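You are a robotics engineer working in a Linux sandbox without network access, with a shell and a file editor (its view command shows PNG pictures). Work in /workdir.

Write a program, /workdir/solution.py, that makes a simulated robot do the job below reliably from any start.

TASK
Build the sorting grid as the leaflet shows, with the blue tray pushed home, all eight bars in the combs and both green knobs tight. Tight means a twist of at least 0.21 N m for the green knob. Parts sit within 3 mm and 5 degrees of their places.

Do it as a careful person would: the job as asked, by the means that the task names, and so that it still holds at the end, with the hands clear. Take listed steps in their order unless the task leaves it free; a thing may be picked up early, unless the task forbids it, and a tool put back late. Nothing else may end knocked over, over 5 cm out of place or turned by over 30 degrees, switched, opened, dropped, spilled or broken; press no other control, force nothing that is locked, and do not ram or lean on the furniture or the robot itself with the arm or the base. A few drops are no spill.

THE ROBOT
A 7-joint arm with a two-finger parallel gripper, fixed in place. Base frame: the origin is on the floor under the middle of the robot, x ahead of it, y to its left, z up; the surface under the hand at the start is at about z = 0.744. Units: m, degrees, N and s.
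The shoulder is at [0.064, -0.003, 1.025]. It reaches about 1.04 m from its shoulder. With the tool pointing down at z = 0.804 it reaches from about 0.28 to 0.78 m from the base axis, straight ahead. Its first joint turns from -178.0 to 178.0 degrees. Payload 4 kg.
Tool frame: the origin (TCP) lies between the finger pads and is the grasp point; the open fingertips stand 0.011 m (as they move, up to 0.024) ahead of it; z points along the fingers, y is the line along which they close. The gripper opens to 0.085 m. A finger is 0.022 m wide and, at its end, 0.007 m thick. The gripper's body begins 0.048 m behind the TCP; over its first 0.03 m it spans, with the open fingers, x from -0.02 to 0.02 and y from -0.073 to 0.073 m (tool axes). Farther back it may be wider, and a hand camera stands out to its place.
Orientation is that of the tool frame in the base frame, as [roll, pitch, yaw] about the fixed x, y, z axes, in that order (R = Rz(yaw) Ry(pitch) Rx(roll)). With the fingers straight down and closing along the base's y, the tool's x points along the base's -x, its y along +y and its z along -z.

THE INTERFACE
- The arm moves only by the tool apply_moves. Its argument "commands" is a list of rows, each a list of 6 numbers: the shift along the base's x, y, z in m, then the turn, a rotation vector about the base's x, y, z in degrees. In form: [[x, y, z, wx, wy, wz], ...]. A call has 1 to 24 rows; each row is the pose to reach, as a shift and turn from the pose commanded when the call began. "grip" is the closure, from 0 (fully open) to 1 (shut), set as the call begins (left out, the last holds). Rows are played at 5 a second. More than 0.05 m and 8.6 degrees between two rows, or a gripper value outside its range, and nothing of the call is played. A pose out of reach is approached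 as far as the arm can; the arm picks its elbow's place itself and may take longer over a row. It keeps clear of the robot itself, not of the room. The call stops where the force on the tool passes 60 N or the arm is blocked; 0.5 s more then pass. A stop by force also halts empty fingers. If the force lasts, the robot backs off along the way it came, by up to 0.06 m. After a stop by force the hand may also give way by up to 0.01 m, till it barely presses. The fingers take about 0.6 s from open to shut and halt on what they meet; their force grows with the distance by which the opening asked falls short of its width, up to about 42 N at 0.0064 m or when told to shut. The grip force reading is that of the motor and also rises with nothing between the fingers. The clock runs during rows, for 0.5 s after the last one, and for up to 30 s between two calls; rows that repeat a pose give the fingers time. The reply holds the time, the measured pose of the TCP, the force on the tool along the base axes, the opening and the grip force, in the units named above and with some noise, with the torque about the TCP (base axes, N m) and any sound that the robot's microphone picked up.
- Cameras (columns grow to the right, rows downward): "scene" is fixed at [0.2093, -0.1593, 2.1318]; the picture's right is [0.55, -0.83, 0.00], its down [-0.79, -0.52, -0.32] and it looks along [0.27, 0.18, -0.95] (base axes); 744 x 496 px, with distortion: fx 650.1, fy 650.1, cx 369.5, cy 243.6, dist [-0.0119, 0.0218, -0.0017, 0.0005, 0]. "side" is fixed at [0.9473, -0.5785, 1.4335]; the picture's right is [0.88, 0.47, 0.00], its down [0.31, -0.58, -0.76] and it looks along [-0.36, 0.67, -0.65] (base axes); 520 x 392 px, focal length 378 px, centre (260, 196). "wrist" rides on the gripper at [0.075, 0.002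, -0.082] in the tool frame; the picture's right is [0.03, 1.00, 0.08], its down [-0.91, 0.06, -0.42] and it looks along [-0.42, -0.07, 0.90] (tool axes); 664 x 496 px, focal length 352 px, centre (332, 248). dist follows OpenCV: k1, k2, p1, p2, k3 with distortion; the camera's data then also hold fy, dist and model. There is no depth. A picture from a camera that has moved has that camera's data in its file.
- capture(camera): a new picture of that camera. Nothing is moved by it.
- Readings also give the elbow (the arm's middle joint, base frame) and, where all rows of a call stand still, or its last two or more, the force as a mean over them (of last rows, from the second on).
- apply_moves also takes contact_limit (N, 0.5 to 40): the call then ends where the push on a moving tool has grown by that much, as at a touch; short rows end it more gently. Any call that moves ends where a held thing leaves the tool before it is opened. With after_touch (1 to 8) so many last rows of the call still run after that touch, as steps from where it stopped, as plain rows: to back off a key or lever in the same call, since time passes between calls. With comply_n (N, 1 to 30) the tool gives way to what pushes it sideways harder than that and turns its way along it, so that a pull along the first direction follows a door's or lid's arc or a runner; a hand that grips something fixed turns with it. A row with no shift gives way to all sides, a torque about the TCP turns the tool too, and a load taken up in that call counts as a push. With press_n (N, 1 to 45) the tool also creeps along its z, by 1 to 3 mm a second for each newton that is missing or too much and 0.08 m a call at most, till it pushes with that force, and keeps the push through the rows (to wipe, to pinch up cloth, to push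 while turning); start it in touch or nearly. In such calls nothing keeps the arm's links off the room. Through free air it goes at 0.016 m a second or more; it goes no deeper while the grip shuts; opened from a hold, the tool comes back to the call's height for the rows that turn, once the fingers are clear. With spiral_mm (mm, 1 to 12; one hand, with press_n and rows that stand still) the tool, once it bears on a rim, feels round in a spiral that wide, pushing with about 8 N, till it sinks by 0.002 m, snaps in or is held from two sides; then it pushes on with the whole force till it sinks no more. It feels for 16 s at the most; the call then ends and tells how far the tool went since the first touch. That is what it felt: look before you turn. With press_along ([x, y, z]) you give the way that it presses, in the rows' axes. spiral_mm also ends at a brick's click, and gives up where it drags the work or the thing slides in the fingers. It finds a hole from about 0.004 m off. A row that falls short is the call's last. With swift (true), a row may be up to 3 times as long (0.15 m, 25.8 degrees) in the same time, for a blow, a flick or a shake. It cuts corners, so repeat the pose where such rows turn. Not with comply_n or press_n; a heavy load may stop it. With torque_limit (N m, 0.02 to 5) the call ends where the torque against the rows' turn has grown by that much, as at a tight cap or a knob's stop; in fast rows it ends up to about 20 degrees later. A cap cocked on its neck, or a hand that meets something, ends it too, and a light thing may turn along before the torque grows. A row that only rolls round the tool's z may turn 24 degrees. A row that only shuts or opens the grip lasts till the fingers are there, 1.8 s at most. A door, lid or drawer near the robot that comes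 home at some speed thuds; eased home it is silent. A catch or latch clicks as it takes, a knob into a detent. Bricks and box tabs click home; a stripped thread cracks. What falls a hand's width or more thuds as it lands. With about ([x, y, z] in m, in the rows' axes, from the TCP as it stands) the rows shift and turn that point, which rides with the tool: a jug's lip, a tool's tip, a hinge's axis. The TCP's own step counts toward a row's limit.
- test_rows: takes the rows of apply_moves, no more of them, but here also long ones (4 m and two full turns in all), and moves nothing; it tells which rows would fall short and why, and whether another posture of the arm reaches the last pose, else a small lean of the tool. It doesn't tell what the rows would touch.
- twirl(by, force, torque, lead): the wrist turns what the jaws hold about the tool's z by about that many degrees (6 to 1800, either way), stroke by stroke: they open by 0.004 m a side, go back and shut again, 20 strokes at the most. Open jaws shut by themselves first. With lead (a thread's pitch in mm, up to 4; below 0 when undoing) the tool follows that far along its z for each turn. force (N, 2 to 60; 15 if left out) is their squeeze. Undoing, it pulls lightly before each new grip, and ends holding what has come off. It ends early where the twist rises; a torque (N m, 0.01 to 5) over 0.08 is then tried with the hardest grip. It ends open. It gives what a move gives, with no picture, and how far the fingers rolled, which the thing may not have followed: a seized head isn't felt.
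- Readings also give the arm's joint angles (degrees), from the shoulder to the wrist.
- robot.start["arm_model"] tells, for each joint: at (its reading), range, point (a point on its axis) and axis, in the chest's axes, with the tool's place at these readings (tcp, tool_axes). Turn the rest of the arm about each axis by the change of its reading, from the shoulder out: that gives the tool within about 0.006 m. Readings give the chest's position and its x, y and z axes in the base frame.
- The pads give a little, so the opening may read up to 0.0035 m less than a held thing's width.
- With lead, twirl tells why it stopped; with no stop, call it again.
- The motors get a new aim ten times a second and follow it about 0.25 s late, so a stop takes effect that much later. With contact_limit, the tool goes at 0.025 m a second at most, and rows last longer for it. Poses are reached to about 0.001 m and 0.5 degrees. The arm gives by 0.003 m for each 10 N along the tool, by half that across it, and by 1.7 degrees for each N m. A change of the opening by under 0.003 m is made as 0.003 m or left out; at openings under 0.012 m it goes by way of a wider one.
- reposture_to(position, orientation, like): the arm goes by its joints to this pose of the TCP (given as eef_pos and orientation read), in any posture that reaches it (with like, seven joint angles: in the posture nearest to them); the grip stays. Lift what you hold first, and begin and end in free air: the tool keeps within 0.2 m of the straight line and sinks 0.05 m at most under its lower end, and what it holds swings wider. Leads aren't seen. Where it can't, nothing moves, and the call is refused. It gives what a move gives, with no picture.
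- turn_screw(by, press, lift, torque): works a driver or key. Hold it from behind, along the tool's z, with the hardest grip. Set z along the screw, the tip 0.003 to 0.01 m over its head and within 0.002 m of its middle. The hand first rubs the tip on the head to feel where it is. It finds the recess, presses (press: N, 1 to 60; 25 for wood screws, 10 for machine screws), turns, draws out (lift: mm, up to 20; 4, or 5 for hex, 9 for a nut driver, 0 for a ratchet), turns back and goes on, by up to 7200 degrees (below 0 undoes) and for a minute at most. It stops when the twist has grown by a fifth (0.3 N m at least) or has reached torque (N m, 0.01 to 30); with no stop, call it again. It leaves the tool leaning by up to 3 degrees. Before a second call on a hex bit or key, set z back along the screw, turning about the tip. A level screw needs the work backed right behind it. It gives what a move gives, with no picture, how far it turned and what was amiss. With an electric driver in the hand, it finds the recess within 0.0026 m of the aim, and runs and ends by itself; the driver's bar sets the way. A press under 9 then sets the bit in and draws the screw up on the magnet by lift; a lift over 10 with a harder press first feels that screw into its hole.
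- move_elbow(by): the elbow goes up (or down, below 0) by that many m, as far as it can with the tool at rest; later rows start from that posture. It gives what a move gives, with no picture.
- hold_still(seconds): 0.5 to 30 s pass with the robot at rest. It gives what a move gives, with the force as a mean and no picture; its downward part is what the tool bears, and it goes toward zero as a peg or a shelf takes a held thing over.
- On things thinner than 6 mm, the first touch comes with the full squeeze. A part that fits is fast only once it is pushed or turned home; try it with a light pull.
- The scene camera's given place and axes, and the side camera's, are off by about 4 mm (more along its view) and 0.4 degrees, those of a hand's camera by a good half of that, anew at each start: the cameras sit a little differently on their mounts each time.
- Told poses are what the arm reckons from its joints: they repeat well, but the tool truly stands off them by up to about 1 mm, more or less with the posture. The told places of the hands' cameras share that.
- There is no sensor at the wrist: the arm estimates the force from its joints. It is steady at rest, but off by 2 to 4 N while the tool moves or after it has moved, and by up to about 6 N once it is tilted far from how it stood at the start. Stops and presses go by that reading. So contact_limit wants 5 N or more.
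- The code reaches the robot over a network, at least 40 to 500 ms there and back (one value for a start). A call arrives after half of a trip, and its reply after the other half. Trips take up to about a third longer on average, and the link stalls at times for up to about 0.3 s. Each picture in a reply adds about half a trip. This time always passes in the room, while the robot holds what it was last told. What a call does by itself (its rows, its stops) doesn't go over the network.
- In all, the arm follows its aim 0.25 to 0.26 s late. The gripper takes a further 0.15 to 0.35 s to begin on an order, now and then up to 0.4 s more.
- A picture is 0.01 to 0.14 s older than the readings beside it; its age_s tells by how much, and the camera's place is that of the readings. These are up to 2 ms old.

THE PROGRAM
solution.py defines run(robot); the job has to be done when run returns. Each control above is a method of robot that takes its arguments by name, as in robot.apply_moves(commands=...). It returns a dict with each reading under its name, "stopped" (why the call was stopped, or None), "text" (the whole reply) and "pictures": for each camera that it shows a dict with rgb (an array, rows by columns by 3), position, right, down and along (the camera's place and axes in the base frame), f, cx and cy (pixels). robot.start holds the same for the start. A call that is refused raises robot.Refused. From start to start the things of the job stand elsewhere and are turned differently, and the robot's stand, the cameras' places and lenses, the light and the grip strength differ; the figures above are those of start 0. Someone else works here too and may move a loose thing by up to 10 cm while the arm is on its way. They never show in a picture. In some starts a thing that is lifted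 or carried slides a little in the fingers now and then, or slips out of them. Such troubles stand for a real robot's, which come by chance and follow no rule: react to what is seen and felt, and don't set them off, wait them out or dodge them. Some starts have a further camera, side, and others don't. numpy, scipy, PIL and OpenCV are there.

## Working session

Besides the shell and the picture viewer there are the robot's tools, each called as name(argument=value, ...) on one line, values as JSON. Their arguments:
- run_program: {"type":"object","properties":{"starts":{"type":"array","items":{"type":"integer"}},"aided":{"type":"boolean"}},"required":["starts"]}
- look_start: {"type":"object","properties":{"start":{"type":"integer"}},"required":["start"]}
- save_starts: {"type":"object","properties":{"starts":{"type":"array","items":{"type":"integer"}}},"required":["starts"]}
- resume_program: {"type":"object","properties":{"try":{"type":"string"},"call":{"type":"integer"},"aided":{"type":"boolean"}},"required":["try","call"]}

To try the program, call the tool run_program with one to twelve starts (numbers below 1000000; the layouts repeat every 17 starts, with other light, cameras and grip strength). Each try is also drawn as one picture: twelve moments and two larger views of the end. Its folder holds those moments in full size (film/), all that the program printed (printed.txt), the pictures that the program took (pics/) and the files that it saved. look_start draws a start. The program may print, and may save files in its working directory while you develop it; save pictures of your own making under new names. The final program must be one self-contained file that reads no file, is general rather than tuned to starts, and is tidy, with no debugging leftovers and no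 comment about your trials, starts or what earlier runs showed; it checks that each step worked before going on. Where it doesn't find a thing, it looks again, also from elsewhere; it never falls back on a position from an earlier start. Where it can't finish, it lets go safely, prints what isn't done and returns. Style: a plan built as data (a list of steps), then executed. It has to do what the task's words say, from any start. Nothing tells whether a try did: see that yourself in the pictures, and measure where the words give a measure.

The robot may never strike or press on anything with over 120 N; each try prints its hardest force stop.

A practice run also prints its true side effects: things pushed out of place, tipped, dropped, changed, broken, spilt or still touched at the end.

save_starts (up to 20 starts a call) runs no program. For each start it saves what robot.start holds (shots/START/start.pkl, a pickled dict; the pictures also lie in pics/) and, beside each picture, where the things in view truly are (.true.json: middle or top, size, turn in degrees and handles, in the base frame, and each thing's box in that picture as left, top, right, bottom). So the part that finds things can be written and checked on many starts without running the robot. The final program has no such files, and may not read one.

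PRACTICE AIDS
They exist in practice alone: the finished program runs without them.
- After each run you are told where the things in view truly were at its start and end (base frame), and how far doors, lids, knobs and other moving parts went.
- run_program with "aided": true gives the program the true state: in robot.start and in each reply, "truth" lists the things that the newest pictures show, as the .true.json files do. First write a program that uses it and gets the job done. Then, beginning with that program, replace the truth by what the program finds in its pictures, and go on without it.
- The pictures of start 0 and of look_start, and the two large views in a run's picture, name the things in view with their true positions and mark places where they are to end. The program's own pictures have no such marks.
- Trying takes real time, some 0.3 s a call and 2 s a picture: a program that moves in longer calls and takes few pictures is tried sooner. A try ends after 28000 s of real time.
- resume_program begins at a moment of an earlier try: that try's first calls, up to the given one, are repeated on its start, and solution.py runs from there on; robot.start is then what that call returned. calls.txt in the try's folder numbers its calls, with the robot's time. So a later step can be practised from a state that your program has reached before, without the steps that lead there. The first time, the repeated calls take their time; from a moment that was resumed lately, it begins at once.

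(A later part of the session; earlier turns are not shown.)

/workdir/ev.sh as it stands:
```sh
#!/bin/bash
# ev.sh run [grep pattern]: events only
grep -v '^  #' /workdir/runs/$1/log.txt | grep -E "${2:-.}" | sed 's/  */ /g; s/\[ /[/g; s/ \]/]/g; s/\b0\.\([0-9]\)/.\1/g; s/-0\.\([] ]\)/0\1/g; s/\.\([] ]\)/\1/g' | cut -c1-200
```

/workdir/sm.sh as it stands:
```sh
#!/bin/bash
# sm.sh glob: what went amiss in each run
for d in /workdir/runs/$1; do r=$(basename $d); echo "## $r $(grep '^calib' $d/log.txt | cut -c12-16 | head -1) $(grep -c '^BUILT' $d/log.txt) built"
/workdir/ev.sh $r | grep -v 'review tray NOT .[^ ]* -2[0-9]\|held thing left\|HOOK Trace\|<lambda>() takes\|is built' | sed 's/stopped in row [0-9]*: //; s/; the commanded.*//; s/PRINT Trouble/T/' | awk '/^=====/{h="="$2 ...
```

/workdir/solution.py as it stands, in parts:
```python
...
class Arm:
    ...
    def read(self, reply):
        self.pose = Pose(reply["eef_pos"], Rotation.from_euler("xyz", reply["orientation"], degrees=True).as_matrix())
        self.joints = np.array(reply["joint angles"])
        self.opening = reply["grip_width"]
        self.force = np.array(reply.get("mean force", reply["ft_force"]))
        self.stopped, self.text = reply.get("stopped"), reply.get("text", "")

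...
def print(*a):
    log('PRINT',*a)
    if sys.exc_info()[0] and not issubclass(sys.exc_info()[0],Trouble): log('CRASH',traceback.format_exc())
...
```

run_program(starts=[120,121,122,123,124,126,127,128,129,131,136,145], aided=true)

```text
start 120: the program ran to its end; ended at 1190 s after 496 calls; force stops 0; side effects: none; picture: runs/027_start120/film.png
truly, at the start (base frame, m): brown grid frame middle [0.539, 0.348, 0.79], turned -40.0 degrees; blue catch tray middle [0.424, 0.19, 0.765], turned 56.0 degrees; black comb middle [0.237, 0.287, 0.764], turned -116.0 degrees; yellow clamp strip middle [0.26, 0.383, 0.768], turned 42.0 degrees; grid bar middle [0.308, 0.586, 0.752], turned 61.0 degrees; grid bar middle [0.407, 0.474, 0.769], turned 127.0 degrees; grid bar middle [0.488, 0.561, 0.752], turned -37.0 degrees; grid bar middle [0.414, 0.553, 0.769], turned 141.0 degrees; black comb middle [0.703, -0.072, 0.763], turned 57.0 degrees; yellow clamp strip middle [0.649, 0.093, 0.768], turned 44.0 degrees; grid bar middle [0.819, 0.135, 0.752], turned 42.0 degrees; grid bar middle [0.625, 0.168, 0.756], turned 176.0 degrees; grid bar middle [0.74, 0.244, 0.769], turned 140.0 degrees; grid bar middle [0.769, 0.279, 0.769], turned 140.0 degrees; green knob middle [0.135, 0.395, 0.765], turned -123.0 degrees; green knob middle [0.584, 0.075, 0.765], turned -25.0 degrees
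truly, at the end (base frame, m): brown grid frame middle [0.539, 0.348, 0.79], turned -40.0 degrees; blue catch tray middle [0.526, 0.335, 0.774], turned -40.0 degrees; black comb middle [0.604, 0.293, 0.807], turned -41.0 degrees; yellow clamp strip middle [0.474, 0.402, 0.822], turned 140.0 degrees; grid bar middle [0.51, 0.314, 0.81], turned -40.0 degrees; grid bar middle [0.581, 0.397, 0.81], turned -40.0 degrees; grid bar middle [0.557, 0.37, 0.81], turned -40.0 degrees; grid bar middle [0.533, 0.341, 0.81], turned -40.0 degrees; black comb middle [0.474, 0.403, 0.807], turned 140.0 degrees; yellow clamp strip middle [0.603, 0.293, 0.822], turned -41.0 degrees; grid bar middle [0.499, 0.299, 0.81], turned -40.0 degrees; grid bar middle [0.57, 0.383, 0.81], turned 140.0 degrees; grid bar middle [0.545, 0.355, 0.81], turned 140.0 degrees; grid bar middle [0.522, 0.326, 0.81], turned 140.0 degrees; green knob middle [0.468, 0.408, 0.839], turned 86.0 degrees; green knob middle [0.609, 0.288, 0.839], turned -110.0 degrees

start 121: the program ran to its end; ended at 1283 s after 517 calls; force stops 0; side effects: none; picture: runs/027_start121/film.png
truly, at the start (base frame, m): brown grid frame middle [0.49, -0.116, 0.776], turned -86.0 degrees; blue catch tray middle [0.305, -0.13, 0.753], turned -2.0 degrees; black comb middle [0.293, 0.072, 0.752], turned 179.0 degrees; yellow clamp strip middle [0.374, 0.072, 0.755], turned -16.0 degrees; grid bar middle [0.252, 0.148, 0.741], turned 89.0 degrees; grid bar middle [0.464, -0.418, 0.757], turned 104.0 degrees; grid bar middle [0.505, -0.408, 0.757], turned 104.0 degrees; grid bar middle [0.546, -0.398, 0.757], turned 104.0 degrees; black comb middle [0.233, -0.398, 0.752], turned 9.0 degrees; yellow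 clamp strip middle [0.341, -0.381, 0.755], turned -150.0 degrees; grid bar middle [0.458, 0.144, 0.757], turned 69.0 degrees; grid bar middle [0.498, 0.129, 0.757], turned 69.0 degrees; grid bar middle [0.525, -0.296, 0.741], turned 1.0 degrees; grid bar middle [0.526, -0.254, 0.741], turned -9.0 degrees; green knob middle [0.437, 0.228, 0.745], turned -65.0 degrees; green knob middle [0.211, -0.564, 0.745], turned 86.0 degrees
truly, at the end (base frame, m): brown grid frame middle [0.49, -0.116, 0.776], turned -86.0 degrees; blue catch tray middle [0.473, -0.117, 0.761], turned -86.0 degrees; black comb middle [0.496, -0.195, 0.792], turned -85.0 degrees; yellow clamp strip middle [0.496, -0.195, 0.806], turned -86.0 degrees; grid bar middle [0.43, -0.12, 0.795], turned -86.0 degrees; grid bar middle [0.447, -0.12, 0.795], turned 94.0 degrees; grid bar middle [0.464, -0.118, 0.795], turned 94.0 degrees; grid bar middle [0.481, -0.116, 0.795], turned 94.0 degrees; black comb middle [0.484, -0.038, 0.792], turned 94.0 degrees; yellow clamp strip middle [0.485, -0.037, 0.806], turned 94.0 degrees; grid bar middle [0.498, -0.115, 0.795], turned -86.0 degrees; grid bar middle [0.515, -0.114, 0.795], turned -86.0 degrees; grid bar middle [0.532, -0.112, 0.795], turned -86.0 degrees; grid bar middle [0.55, -0.112, 0.795], turned -86.0 degrees; green knob middle [0.496, -0.202, 0.822], turned -102.0 degrees; green knob middle [0.484, -0.03, 0.822], turned 162.0 degrees

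start 122: the program ran to its end; ended at 1271 s after 542 calls; force stops 0; side effects: none; picture: runs/027_start122/film.png
truly, at the start (base frame, m): brown grid frame middle [0.568, 0.313, 0.787], turned -44.0 degrees; blue catch tray middle [0.425, 0.153, 0.765], turned -123.0 degrees; black comb middle [0.195, 0.298, 0.756], turned -140.0 degrees; yellow clamp strip middle [0.287, 0.371, 0.768], turned 61.0 degrees; grid bar middle [0.689, 0.117, 0.769], turned 139.0 degrees; grid bar middle [0.716, 0.148, 0.769], turned 139.0 degrees; grid bar middle [0.743, 0.179, 0.769], turned 139.0 degrees; grid bar middle [0.367, 0.43, 0.753], turned 132.0 degrees; black comb middle [0.631, -0.126, 0.762], turned 4.0 degrees; yellow clamp strip middle [0.619, 0.069, 0.768], turned 32.0 degrees; grid bar middle [0.386, 0.515, 0.769], turned 127.0 degrees; grid bar middle [0.419, 0.539, 0.769], turned 127.0 degrees; grid bar middle [0.552, -0.003, 0.761], turned 154.0 degrees; grid bar middle [0.688, 0.06, 0.753], turned 138.0 degrees; green knob middle [0.226, 0.459, 0.765], turned -118.0 degrees; green knob middle [0.531, -0.07, 0.757], turned -47.0 degrees
truly, at the end (base frame, m): brown grid frame middle [0.569, 0.313, 0.787], turned -44.0 degrees; blue catch tray middle [0.558, 0.3, 0.772], turned -44.0 degrees; black comb middle [0.624, 0.26, 0.803], turned -44.0 degrees; yellow clamp strip middle [0.513, 0.366, 0.816], turned 136.0 degrees; grid bar middle [0.587, 0.33, 0.806], turned 136.0 degrees; grid bar middle [0.599, 0.342, 0.805], turned 136.0 degrees; grid bar middle [0.61, 0.354, 0.805], turned 136.0 degrees; grid bar middle [0.576, 0.318, 0.805], turned -44.0 degrees; black comb middle [0.514, 0.366, 0.803], turned 136.0 degrees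; yellow clamp strip middle [0.624, 0.26, 0.816], turned -44.0 degrees; grid bar middle [0.552, 0.296, 0.805], turned -44.0 degrees; grid bar middle [0.564, 0.307, 0.805], turned -44.0 degrees; grid bar middle [0.528, 0.273, 0.805], turned -44.0 degrees; grid bar middle [0.541, 0.283, 0.805], turned 136.0 degrees; green knob middle [0.629, 0.255, 0.831], turned -56.0 degrees; green knob middle [0.508, 0.371, 0.831], turned 95.0 degrees

start 123: the program ran to its end; ended at 1468 s after 548 calls; force stops 0; side effects: none; picture: runs/027_start123/film.png
truly, at the start (base frame, m): brown grid frame middle [0.611, 0.267, 0.784], turned 139.0 degrees; blue catch tray middle [0.477, 0.11, 0.76], turned 39.0 degrees; black comb middle [0.268, 0.254, 0.758], turned -134.0 degrees; yellow clamp strip middle [0.328, 0.31, 0.762], turned -131.0 degrees; grid bar middle [0.305, 0.44, 0.747], turned 118.0 degrees; grid bar middle [0.438, 0.265, 0.747], turned -133.0 degrees; grid bar middle [0.458, 0.433, 0.764], turned -17.0 degrees; grid bar middle [0.486, 0.554, 0.747], turned 132.0 degrees; black comb middle [0.572, -0.053, 0.758], turned -134.0 degrees; yellow clamp strip middle [0.659, 0.014, 0.762], turned 13.0 degrees; grid bar middle [0.906, 0.131, 0.747], turned -51.0 degrees; grid bar middle [0.81, -0.087, 0.749], turned -55.0 degrees; grid bar middle [0.79, 0.122, 0.764], turned 118.0 degrees; grid bar middle [0.752, 0.057, 0.763], turned 123.0 degrees; green knob middle [0.231, 0.354, 0.76], turned -136.0 degrees; green knob middle [0.675, -0.139, 0.76], turned 81.0 degrees
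truly, at the end (base frame, m): brown grid frame middle [0.611, 0.267, 0.784], turned 139.0 degrees; blue catch tray middle [0.622, 0.281, 0.768], turned 139.0 degrees; black comb middle [0.673, 0.213, 0.801], turned -41.0 degrees; yellow clamp strip middle [0.673, 0.213, 0.816], turned -41.0 degrees; grid bar middle [0.581, 0.234, 0.804], turned -41.0 degrees; grid bar middle [0.651, 0.315, 0.804], turned 139.0 degrees; grid bar middle [0.64, 0.301, 0.804], turned -41.0 degrees; grid bar middle [0.605, 0.261, 0.804], turned -41.0 degrees; black comb middle [0.548, 0.322, 0.801], turned 139.0 degrees; yellow clamp strip middle [0.549, 0.322, 0.816], turned 139.0 degrees; grid bar middle [0.592, 0.248, 0.804], turned 139.0 degrees; grid bar middle [0.57, 0.219, 0.804], turned -41.0 degrees; grid bar middle [0.629, 0.288, 0.804], turned 139.0 degrees; grid bar middle [0.617, 0.274, 0.804], turned 139.0 degrees; green knob middle [0.542, 0.327, 0.832], turned 3.0 degrees; green knob middle [0.679, 0.208, 0.832], turned -48.0 degrees

start 124: the program ran to its end; ended at 1220 s after 513 calls; force stops 0; side effects: none; picture: runs/027_start124/film.png
truly, at the start (base frame, m): brown grid frame middle [0.52, -0.097, 0.79], turned -96.0 degrees; blue catch tray middle [0.337, -0.117, 0.765], turned 3.0 degrees; black comb middle [0.271, 0.183, 0.763], turned -174.0 degrees; yellow clamp strip middle [0.367, 0.151, 0.766], turned 9.0 degrees; grid bar middle [0.473, -0.314, 0.769], turned 95.0 degrees; grid bar middle [0.517, -0.31, 0.769], turned -85.0 degrees; grid bar middle [0.531, 0.252, 0.752], turned 11.0 degrees; grid bar middle [0.633, 0.165, 0.757], turned -169.0 degrees; black comb middle [0.294, -0.307, 0.763], turned -165.0 degrees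; yellow clamp strip middle [0.379, -0.342, 0.766], turned 22.0 degrees; grid bar middle [0.547, -0.446, 0.752], turned 13.0 degrees; grid bar middle [0.503, 0.145, 0.769], turned 91.0 degrees; grid bar middle [0.371, -0.46, 0.759], turned 150.0 degrees; grid bar middle [0.656, -0.263, 0.752], turned 89.0 degrees; green knob middle [0.338, 0.023, 0.757], turned -177.0 degrees; green knob middle [0.3, -0.543, 0.757], turned 81.0 degrees
truly, at the end (base frame, m): brown grid frame middle [0.52, -0.097, 0.79], turned -96.0 degrees; blue catch tray middle [0.502, -0.095, 0.773], turned -96.0 degrees; black comb middle [0.527, -0.014, 0.806], turned 84.0 degrees; yellow clamp strip middle [0.528, -0.014, 0.821], turned 85.0 degrees; grid bar middle [0.546, -0.1, 0.809], turned 84.0 degrees; grid bar middle [0.564, -0.102, 0.809], turned -96.0 degrees; grid bar middle [0.474, -0.093, 0.809], turned -96.0 degrees; grid bar middle [0.51, -0.096, 0.809], turned 85.0 degrees; black comb middle [0.511, -0.18, 0.806], turned -96.0 degrees; yellow clamp strip middle [0.512, -0.181, 0.821], turned -96.0 degrees; grid bar middle [0.492, -0.094, 0.809], turned -96.0 degrees; grid bar middle [0.528, -0.098, 0.809], turned -95.0 degrees; grid bar middle [0.456, -0.091, 0.809], turned 84.0 degrees; grid bar middle [0.582, -0.103, 0.809], turned 84.0 degrees; green knob middle [0.51, -0.189, 0.838], turned 112.0 degrees; green knob middle [0.529, -0.006, 0.838], turned 105.0 degrees

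start 126: the program ran to its end; ended at 1502 s after 602 calls; force stops 0; side effects: none; picture: runs/027_start126/film.png
truly, at the start (base frame, m): brown grid frame middle [0.586, 0.407, 0.781], turned -51.0 degrees; blue catch tray middle [0.413, 0.273, 0.759], turned 74.0 degrees; black comb middle [0.715, 0.197, 0.759], turned -125.0 degrees; yellow clamp strip middle [0.772, 0.254, 0.763], turned 76.0 degrees; grid bar middle [0.373, 0.484, 0.763], turned -56.0 degrees; grid bar middle [0.145, 0.558, 0.748], turned -115.0 degrees; grid bar middle [0.438, 0.528, 0.763], turned -56.0 degrees; grid bar middle [0.266, 0.566, 0.748], turned 43.0 degrees; black comb middle [0.653, -0.038, 0.755], turned 19.0 degrees; yellow clamp strip middle [0.6, 0.131, 0.763], turned 50.0 degrees; grid bar middle [0.215, 0.377, 0.763], turned 133.0 degrees; grid bar middle [0.22, 0.429, 0.762], turned -50.0 degrees; grid bar middle [0.626, 0.199, 0.748], turned -53.0 degrees; grid bar middle [0.301, 0.456, 0.763], turned 133.0 degrees; green knob middle [0.136, 0.456, 0.752], turned 128.0 degrees; green knob middle [0.691, 0.087, 0.76], turned 21.0 degrees
truly, at the end (base frame, m): brown grid frame middle [0.586, 0.407, 0.781], turned -50.0 degrees; blue catch tray middle [0.573, 0.397, 0.766], turned -50.0 degrees; black comb middle [0.632, 0.351, 0.795], turned -51.0 degrees; yellow clamp strip middle [0.632, 0.35, 0.808], turned -51.0 degrees; grid bar middle [0.605, 0.422, 0.798], turned 129.0 degrees; grid bar middle [0.555, 0.383, 0.798], turned 129.0 degrees; grid bar middle [0.628, 0.442, 0.798], turned 129.0 degrees; grid bar middle [0.581, 0.402, 0.798], turned -50.0 degrees; black comb middle [0.54, 0.463, 0.795], turned 130.0 degrees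; yellow clamp strip middle [0.54, 0.463, 0.808], turned 129.0 degrees; grid bar middle [0.544, 0.371, 0.798], turned -50.0 degrees; grid bar middle [0.568, 0.392, 0.798], turned 129.0 degrees; grid bar middle [0.617, 0.431, 0.798], turned -51.0 degrees; grid bar middle [0.593, 0.412, 0.798], turned -51.0 degrees; green knob middle [0.535, 0.468, 0.822], turned 15.0 degrees; green knob middle [0.636, 0.346, 0.822], turned -39.0 degrees

start 127: the program ran to its end; ended at 1671 s after 591 calls; force stops 0; side effects: none; picture: runs/027_start127/film.png
truly, at the start (base frame, m): brown grid frame middle [0.261, 0.506, 0.772], turned 165.0 degrees; blue catch tray middle [0.265, 0.318, 0.75], turned 77.0 degrees; black comb middle [0.085, 0.274, 0.749], turned -69.0 degrees; yellow clamp strip middle [0.056, 0.371, 0.754], turned 133.0 degrees; grid bar middle [0.049, 0.453, 0.753], turned -9.0 degrees; grid bar middle [0.03, 0.495, 0.753], turned 171.0 degrees; grid bar middle [0.068, 0.547, 0.753], turned -11.0 degrees; grid bar middle [-0.035, 0.613, 0.738], turned -175.0 degrees; black comb middle [0.564, 0.246, 0.749], turned -85.0 degrees; yellow clamp strip middle [0.503, 0.337, 0.754], turned -76.0 degrees; grid bar middle [0.406, 0.496, 0.738], turned -95.0 degrees; grid bar middle [0.686, 0.263, 0.738], turned -108.0 degrees; grid bar middle [0.625, 0.537, 0.738], turned -111.0 degrees; grid bar middle [0.655, 0.375, 0.738], turned 179.0 degrees; green knob middle [-0.068, 0.334, 0.751], turned -103.0 degrees; green knob middle [0.476, 0.269, 0.751], turned 98.0 degrees
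truly, at the end (base frame, m): brown grid frame middle [0.261, 0.506, 0.772], turned 165.0 degrees; blue catch tray middle [0.265, 0.522, 0.757], turned 165.0 degrees; black comb middle [0.333, 0.488, 0.787], turned -15.0 degrees; yellow clamp strip middle [0.189, 0.526, 0.8], turned 165.0 degrees; grid bar middle [0.271, 0.546, 0.789], turned 165.0 degrees; grid bar middle [0.267, 0.53, 0.789], turned -15.0 degrees; grid bar middle [0.275, 0.561, 0.789], turned 165.0 degrees; grid bar middle [0.263, 0.515, 0.789], turned -15.0 degrees; black comb middle [0.189, 0.526, 0.787], turned 165.0 degrees; yellow clamp strip middle [0.332, 0.488, 0.8], turned -15.0 degrees; grid bar middle [0.255, 0.484, 0.789], turned 165.0 degrees; grid bar middle [0.247, 0.453, 0.789], turned 165.0 degrees; grid bar middle [0.259, 0.499, 0.789], turned 165.0 degrees; grid bar middle [0.251, 0.468, 0.789], turned 165.0 degrees; green knob middle [0.34, 0.486, 0.815], turned -37.0 degrees; green knob middle [0.182, 0.527, 0.815], turned -72.0 degrees

start 128: the program ran to its end; ended at 1386 s after 551 calls; force stops 0; side effects: none; picture: runs/027_start128/film.png
truly, at the start (base frame, m): brown grid frame middle [0.596, 0.319, 0.772], turned -29.0 degrees; blue catch tray middle [0.486, 0.176, 0.749], turned -138.0 degrees; black comb middle [0.633, -0.017, 0.746], turned 67.0 degrees; yellow clamp strip middle [0.7, 0.056, 0.751], turned 41.0 degrees; grid bar middle [0.394, 0.384, 0.737], turned -40.0 degrees; grid bar middle [0.41, 0.473, 0.753], turned -38.0 degrees; grid bar middle [0.562, 0.508, 0.737], turned -36.0 degrees; grid bar middle [0.445, 0.611, 0.737], turned -155.0 degrees; black comb middle [0.227, 0.33, 0.747], turned 54.0 degrees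; yellow clamp strip middle [0.279, 0.369, 0.751], turned -133.0 degrees; grid bar middle [0.755, 0.154, 0.753], turned 136.0 degrees; grid bar middle [0.934, 0.265, 0.737], turned -90.0 degrees; grid bar middle [0.881, 0.135, 0.737], turned 22.0 degrees; grid bar middle [0.788, 0.343, 0.737], turned -41.0 degrees; green knob middle [0.287, 0.514, 0.741], turned -78.0 degrees; green knob middle [0.315, 0.26, 0.749], turned 92.0 degrees
truly, at the end (base frame, m): brown grid frame middle [0.596, 0.319, 0.772], turned -29.0 degrees; blue catch tray middle [0.588, 0.304, 0.757], turned -29.0 degrees; black comb middle [0.665, 0.281, 0.788], turned -29.0 degrees; yellow clamp strip middle [0.664, 0.281, 0.802], turned -29.0 degrees; grid bar middle [0.61, 0.341, 0.79], turned -29.0 degrees; grid bar middle [0.592, 0.311, 0.79], turned 151.0 degrees; grid bar middle [0.626, 0.371, 0.79], turned -29.0 degrees; grid bar middle [0.583, 0.296, 0.791], turned -29.0 degrees; black comb middle [0.528, 0.356, 0.788], turned 151.0 degrees; yellow clamp strip middle [0.526, 0.356, 0.802], turned 151.0 degrees; grid bar middle [0.6, 0.326, 0.79], turned 151.0 degrees; grid bar middle [0.567, 0.267, 0.79], turned 151.0 degrees; grid bar middle [0.576, 0.281, 0.79], turned -29.0 degrees; grid bar middle [0.618, 0.356, 0.79], turned -29.0 degrees; green knob middle [0.52, 0.36, 0.817], turned 156.0 degrees; green knob middle [0.671, 0.277, 0.817], turned -35.0 degrees

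start 129: the program ran to its end; ended at 1270 s after 517 calls; force stops 0; side effects: none; picture: runs/027_start129/film.png
truly, at the start (base frame, m): brown grid frame middle [0.61, 0.172, 0.787], turned -50.0 degrees; blue catch tray middle [0.495, 0.056, 0.763], turned -142.0 degrees; black comb middle [0.326, 0.151, 0.762], turned 28.0 degrees; yellow clamp strip middle [0.348, 0.26, 0.765], turned 54.0 degrees; grid bar middle [0.438, 0.33, 0.767], turned 133.0 degrees; grid bar middle [0.47, 0.36, 0.767], turned 133.0 degrees; grid bar middle [0.502, 0.39, 0.767], turned 133.0 degrees; grid bar middle [0.47, 0.222, 0.751], turned 37.0 degrees; black comb middle [0.593, -0.135, 0.762], turned -148.0 degrees; yellow clamp strip middle [0.648, -0.072, 0.765], turned 43.0 degrees; grid bar middle [0.721, -0.025, 0.767], turned 122.0 degrees; grid bar middle [0.758, -0.002, 0.767], turned -58.0 degrees; grid bar middle [0.839, -0.121, 0.751], turned -97.0 degrees; grid bar middle [0.705, 0.102, 0.751], turned 40.0 degrees; green knob middle [0.508, 0.509, 0.755], turned -24.0 degrees; green knob middle [0.699, -0.282, 0.755], turned 48.0 degrees
truly, at the end (base frame, m): brown grid frame middle [0.61, 0.171, 0.787], turned -51.0 degrees; blue catch tray middle [0.598, 0.159, 0.772], turned -51.0 degrees; black comb middle [0.663, 0.109, 0.804], turned -50.0 degrees; yellow clamp strip middle [0.558, 0.235, 0.818], turned 130.0 degrees; grid bar middle [0.618, 0.177, 0.807], turned 129.0 degrees; grid bar middle [0.605, 0.166, 0.807], turned 129.0 degrees; grid bar middle [0.59, 0.155, 0.807], turned 129.0 degrees; grid bar middle [0.659, 0.211, 0.807], turned -50.0 degrees; black comb middle [0.559, 0.234, 0.804], turned 129.0 degrees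; yellow clamp strip middle [0.663, 0.109, 0.818], turned -50.0 degrees; grid bar middle [0.645, 0.2, 0.807], turned 130.0 degrees; grid bar middle [0.631, 0.188, 0.807], turned -50.0 degrees; grid bar middle [0.576, 0.144, 0.807], turned -50.0 degrees; grid bar middle [0.562, 0.134, 0.807], turned 130.0 degrees; green knob middle [0.667, 0.102, 0.835], turned -120.0 degrees; green knob middle [0.554, 0.24, 0.835], turned 44.0 degrees

start 131: the program ran to its end; ended at 1519 s after 548 calls; force stops 0; side effects: none; picture: runs/027_start131/film.png
truly, at the start (base frame, m): brown grid frame middle [0.64, 0.255, 0.779], turned 44.0 degrees; blue catch tray middle [0.48, 0.145, 0.756], turned 45.0 degrees; black comb middle [0.282, 0.3, 0.755], turned 31.0 degrees; yellow clamp strip middle [0.359, 0.327, 0.758], turned 48.0 degrees; grid bar middle [0.515, 0.381, 0.754], turned -36.0 degrees; grid bar middle [0.324, 0.504, 0.744], turned 105.0 degrees; grid bar middle [0.477, 0.472, 0.76], turned 132.0 degrees; grid bar middle [0.508, 0.5, 0.76], turned 131.0 degrees; black comb middle [0.553, -0.03, 0.755], turned 36.0 degrees; yellow clamp strip middle [0.649, 0.003, 0.758], turned 46.0 degrees; grid bar middle [0.828, 0.013, 0.747], turned 149.0 degrees; grid bar middle [0.726, -0.062, 0.751], turned -120.0 degrees; grid bar middle [0.704, 0.072, 0.744], turned -47.0 degrees; grid bar middle [0.911, 0.163, 0.744], turned -127.0 degrees; green knob middle [0.363, 0.211, 0.748], turned 60.0 degrees; green knob middle [0.714, -0.166, 0.748], turned -50.0 degrees
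truly, at the end (base frame, m): brown grid frame middle [0.607, 0.222, 0.779], turned 44.0 degrees; blue catch tray middle [0.618, 0.209, 0.764], turned 44.0 degrees; black comb middle [0.55, 0.167, 0.795], turned -136.0 degrees; yellow clamp strip middle [0.55, 0.168, 0.809], turned -136.0 degrees; grid bar middle [0.637, 0.192, 0.798], turned 44.0 degrees; grid bar middle [0.566, 0.266, 0.798], turned 44.0 degrees; grid bar middle [0.626, 0.205, 0.798], turned 44.0 degrees; grid bar middle [0.614, 0.217, 0.798], turned 44.0 degrees; black comb middle [0.664, 0.277, 0.795], turned 44.0 degrees; yellow clamp strip middle [0.664, 0.277, 0.809], turned 44.0 degrees; grid bar middle [0.601, 0.228, 0.798], turned -136.0 degrees; grid bar middle [0.588, 0.24, 0.798], turned -136.0 degrees; grid bar middle [0.649, 0.18, 0.798], turned 44.0 degrees; grid bar middle [0.578, 0.254, 0.798], turned -136.0 degrees; green knob middle [0.669, 0.282, 0.825], turned 169.0 degrees; green knob middle [0.545, 0.162, 0.825], turned 68.0 degrees

start 136: the program ran to its end; ended at 1339 s after 581 calls; force stops 0; side effects: none; picture: runs/027_start136/film.png
truly, at the start (base frame, m): brown grid frame middle [0.624, 0.186, 0.783], turned -52.0 degrees; blue catch tray middle [0.507, 0.076, 0.761], turned 45.0 degrees; black comb middle [0.299, 0.202, 0.76], turned -147.0 degrees; yellow clamp strip middle [0.356, 0.243, 0.764], turned 11.0 degrees; grid bar middle [0.471, 0.294, 0.754], turned 102.0 degrees; grid bar middle [0.299, 0.397, 0.75], turned 26.0 degrees; grid bar middle [0.386, 0.385, 0.754], turned 40.0 degrees; grid bar middle [0.584, 0.501, 0.75], turned -104.0 degrees; black comb middle [0.643, -0.151, 0.76], turned 41.0 degrees; yellow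 clamp strip middle [0.672, -0.098, 0.764], turned 35.0 degrees; grid bar middle [0.752, 0.105, 0.75], turned 30.0 degrees; grid bar middle [0.774, -0.256, 0.75], turned -143.0 degrees; grid bar middle [0.799, -0.134, 0.75], turned -55.0 degrees; grid bar middle [0.91, 0.041, 0.75], turned 121.0 degrees; green knob middle [0.38, 0.12, 0.754], turned -79.0 degrees; green knob middle [0.543, -0.064, 0.754], turned -128.0 degrees
truly, at the end (base frame, m): brown grid frame middle [0.624, 0.186, 0.783], turned -52.0 degrees; blue catch tray middle [0.611, 0.177, 0.769], turned -52.0 degrees; black comb middle [0.67, 0.128, 0.798], turned -52.0 degrees; yellow clamp strip middle [0.67, 0.128, 0.812], turned -52.0 degrees; grid bar middle [0.656, 0.212, 0.801], turned -52.0 degrees; grid bar middle [0.591, 0.163, 0.801], turned -52.0 degrees; grid bar middle [0.643, 0.201, 0.801], turned -52.0 degrees; grid bar middle [0.63, 0.193, 0.801], turned 128.0 degrees; black comb middle [0.578, 0.246, 0.798], turned 128.0 degrees; yellow clamp strip middle [0.578, 0.245, 0.812], turned 128.0 degrees; grid bar middle [0.669, 0.221, 0.801], turned -52.0 degrees; grid bar middle [0.58, 0.152, 0.801], turned 128.0 degrees; grid bar middle [0.605, 0.173, 0.801], turned -52.0 degrees; grid bar middle [0.617, 0.183, 0.801], turned -52.0 degrees; green knob middle [0.674, 0.122, 0.826], turned -176.0 degrees; green knob middle [0.574, 0.251, 0.826], turned -147.0 degrees

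start 145: the program ran to its end; ended at 1427 s after 566 calls; force stops 0; side effects: none; picture: runs/027_start145/film.png
truly, at the start (base frame, m): brown grid frame middle [0.596, 0.319, 0.772], turned -29.0 degrees; blue catch tray middle [0.486, 0.176, 0.749], turned -138.0 degrees; black comb middle [0.633, -0.017, 0.746], turned 67.0 degrees; yellow clamp strip middle [0.7, 0.056, 0.751], turned 41.0 degrees; grid bar middle [0.394, 0.384, 0.737], turned -40.0 degrees; grid bar middle [0.41, 0.473, 0.753], turned -38.0 degrees; grid bar middle [0.562, 0.508, 0.737], turned -36.0 degrees; grid bar middle [0.445, 0.611, 0.737], turned -155.0 degrees; black comb middle [0.227, 0.33, 0.747], turned 54.0 degrees; yellow clamp strip middle [0.279, 0.369, 0.751], turned -133.0 degrees; grid bar middle [0.755, 0.154, 0.753], turned 136.0 degrees; grid bar middle [0.934, 0.265, 0.737], turned -90.0 degrees; grid bar middle [0.881, 0.135, 0.737], turned 22.0 degrees; grid bar middle [0.788, 0.343, 0.737], turned -41.0 degrees; green knob middle [0.287, 0.514, 0.741], turned -78.0 degrees; green knob middle [0.315, 0.26, 0.749], turned 92.0 degrees
truly, at the end (base frame, m): brown grid frame middle [0.596, 0.319, 0.772], turned -29.0 degrees; blue catch tray middle [0.589, 0.303, 0.757], turned -29.0 degrees; black comb middle [0.665, 0.281, 0.788], turned -29.0 degrees; yellow clamp strip middle [0.664, 0.281, 0.802], turned -29.0 degrees; grid bar middle [0.61, 0.34, 0.79], turned -29.0 degrees; grid bar middle [0.592, 0.31, 0.79], turned 151.0 degrees; grid bar middle [0.625, 0.369, 0.79], turned -29.0 degrees; grid bar middle [0.585, 0.295, 0.791], turned -29.0 degrees; black comb middle [0.527, 0.356, 0.788], turned 151.0 degrees; yellow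 clamp strip middle [0.527, 0.357, 0.802], turned 151.0 degrees; grid bar middle [0.6, 0.326, 0.79], turned 151.0 degrees; grid bar middle [0.568, 0.265, 0.79], turned -29.0 degrees; grid bar middle [0.576, 0.281, 0.79], turned -29.0 degrees; grid bar middle [0.616, 0.355, 0.79], turned -29.0 degrees; green knob middle [0.521, 0.36, 0.817], turned 157.0 degrees; green knob middle [0.671, 0.277, 0.817], turned -28.0 degrees
```

```bash
cd /workdir && ls && cat mk.sh && ./sm.sh '027_*' 100 7 | head -130; grep -l CRASH runs/027_*/printed.txt
```

```text
__pycache__
bd
dev
ev.sh
lg.sh
mk.sh
old
par.sh
pics
rep.py
runs
shots
show.py
sm.sh
solution.py
src
start0
truth.py
v
#!/bin/bash
# mk.sh extra...: development build
cd /workdir; cat src/*.py "$@" > solution.py; python -m py_compile solution.py
## 027_start120 1.074 15 built
## 027_start121 1.003 15 built
## 027_start122 0.970 15 built
=lay in bar 8 #357
measure bar(531,271,55.4|-44)t-3.0 GONE [1.4 .7 -2.8 0 -1.8 -.1] err[-1.4 15.8 2.2] tilt9
+found bar(547,253,47.8|138)t2.3 err[4.4 .3 -.2] tilt36
review bar NOT [1.4 .7 -2.8 0 -1.8 -.1]
## 027_start123 1.053 15 built
=put the tray into the
pick FAILED
measure tray(469,117,11.3|39)t-3.0 GONE [-3.1 -5.6 10.4 9.6 .3 -.1] err[39.2 -2.8 -7.4]
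+found tray(502,139,.6|39)t3.4 err[-.7 -1.1 .1]
=lay in bar 6 #313
grasp bar cost 17.4 open 35 tips [3 0 2] pitch 35 roll -0 SWIVEL -20 r .86 cpu0.6
pick FAILED
## 027_start124 1.067 15 built
## 027_start126 0.924 15 built
=put on the right comb
T: the comb slipped out of the fingers
T: the comb slipped out of the fingers
+found comb(678,-31,5.4|111)t5.0 err[.5 -.1 -.8] tilt4
+found comb(714,192,12.5|-33)t2.1 err[-2 3.7 -3.9]
=lay in bar 6 #335
pick FAILED
## 027_start127 0.943 15 built
=find the parts #1 t0/1
STOPPED 10 the arm was blocked (arm near the robot's body)
=put on the right comb
T: the comb slipped out of the fingers
=put on the left comb
+found comb(88,269,6.3|23)t3.6 err[-.5 .8 .5] tilt10
T: the comb slipped out of the fingers
## 027_start128 0.998 15 built
=lay in bar 8 #358
grasp bar cost 23.3 open 56 tips [-24 0 3] pitch 42 roll 0 SWIVEL -48 r .91 cpu0.6
pick FAILED
measure bar(958,255,11.5|47)t-5.1 GONE [1.8 -.7 6.2 -.2 4.8 5] err[1.3 6 -4.8] tilt40
+found bar(953,260,5.5|62)t2.2 err[.6 -1.2 1.1] tilt40
grasp bar cost 18.6 open 44 tips [8 0 3] pitch 42 roll 0 SWIVEL -35 r .93 cpu0.5
pick FAILED
## 027_start129 1.039 15 built
=lay in bar 1 #163
grasp NONE bar(705,102,5.7|40)t2.5 cpu10.8
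=lay in bar 8 #355
grasp NONE bar(705,102,5.7|40)t3.0 cpu14.5
grasp NONE bar(675,77,5.7|40)t3.0 cpu16.4
SHOVE bar(705,102,5.7|40)t3.0 [36.11 30.08 0] cpu46.2
## 027_start131 1.004 15 built
=lay in bar 1 #173
review bar NOT [2.8 4.2 5.1 .1 -5.2 2.8]
## 027_start136 0.946 15 built
=put the tray into the
pick FAILED
measure tray(497,86,10.4|45)t-5.5 GONE [-.9 2.4 10.6 9.1 1.9 -.7] err[-44.6 -16.2 -7.6]
+found tray(478,43,.1|46)t4.8 err[-.8 .6 -1]
=put on the left comb
T: the comb slipped out of the fingers
+found comb(641,-152,7.5|129)t5.9 err[-.8 1 -.7]
## 027_start145 0.997 15 built
=put the tray into the
review tray NOT [.1 -129.7 0 0 0 0]
=lay in bar 8 #361
grasp bar cost 23.3 open 56 tips [-24 0 3] pitch 42 roll 0 SWIVEL -48 r .91 cpu0.6
pick FAILED
measure bar(955,254,14.7|44)t-6.8 GONE [-1 -.2 9.3 0 -1.8 1.8] err[4.4 8.4 -8.2] tilt63
+found bar(952,264,6.2|69)t3.7 err[-.6 -.8 .4] tilt63
```

```bash
cd /workdir && wc -l src/*.py && ./mk.sh && python -m pyflakes solution.py 2>&1 | head; awk 'length>120' solution.py | wc -l; grep -n "truth\|open(\|imwrite\|pickle\|debug" solution.py | head
```

```text
   127 src/10_base.py
    63 src/20_shapes.py
   126 src/22_models.py
   303 src/30_view.py
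   365 src/34_find.py
   137 src/40_arm.py
   130 src/50_bench.py
   224 src/55_scout.py
   197 src/60_grasp.py
   179 src/70_hands.py
   411 src/80_job.py
  2262 total
python3.13: No module named pyflakes
82
```

```bash
cd /workdir && awk '{print length}' solution.py | sort -n | tail -3; awk 'length>125' solution.py | wc -l; cat > dev/unused.py <<'E'
import ast,re,collections
s=open('/workdir/solution.py').read()
t=ast.parse(s)
words=collections.Counter(re.findall(r'[A-Za-z_]\w*',s))
for n in ast.walk(t):
    if isinstance(n,(ast.FunctionDef,ast.ClassDef)) and words[n.name]<2: print('unused def',n.name,n.lineno)
    if isinstance(n,ast.Attribute) and isinstance(n.ctx,ast.Store) and words[n.attr]<2: print('unused attr',n.attr,n.lineno)
for n in t.body:
    if isinstance(n,ast.Assign):
        for x in ast.walk(n.targets[0]):
            if isinstance(x,ast.Name) and words[x.id]<2: print('unused const',x.id,x.lineno)
    if isinstance(n,(ast.Import,ast.ImportFrom)):
        for a in n.names:
            nm=(a.asname or a.name).split('.')[0]
            if words[nm]<2: print('unused import',nm)
for f in ast.walk(t):
    if isinstance(f,ast.FunctionDef):
        st={x.id for x in ast.walk(f) if isinstance(x,ast.Name) and isinstance(x.ctx,ast.Store)}|{a.arg for a in f.args.args}
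        ld={x.id for x in ast.walk(f) if isinstance(x,ast.Name) and isinstance(x.ctx,ast.Load)}
        u=st-ld-{'_','self'}
        if u: print('unused local',f.name,f.lineno,u)
E
python dev/unused.py
```

```text
143
144
153
52
unused def __matmul__ 94
unused def __add__ 99
```

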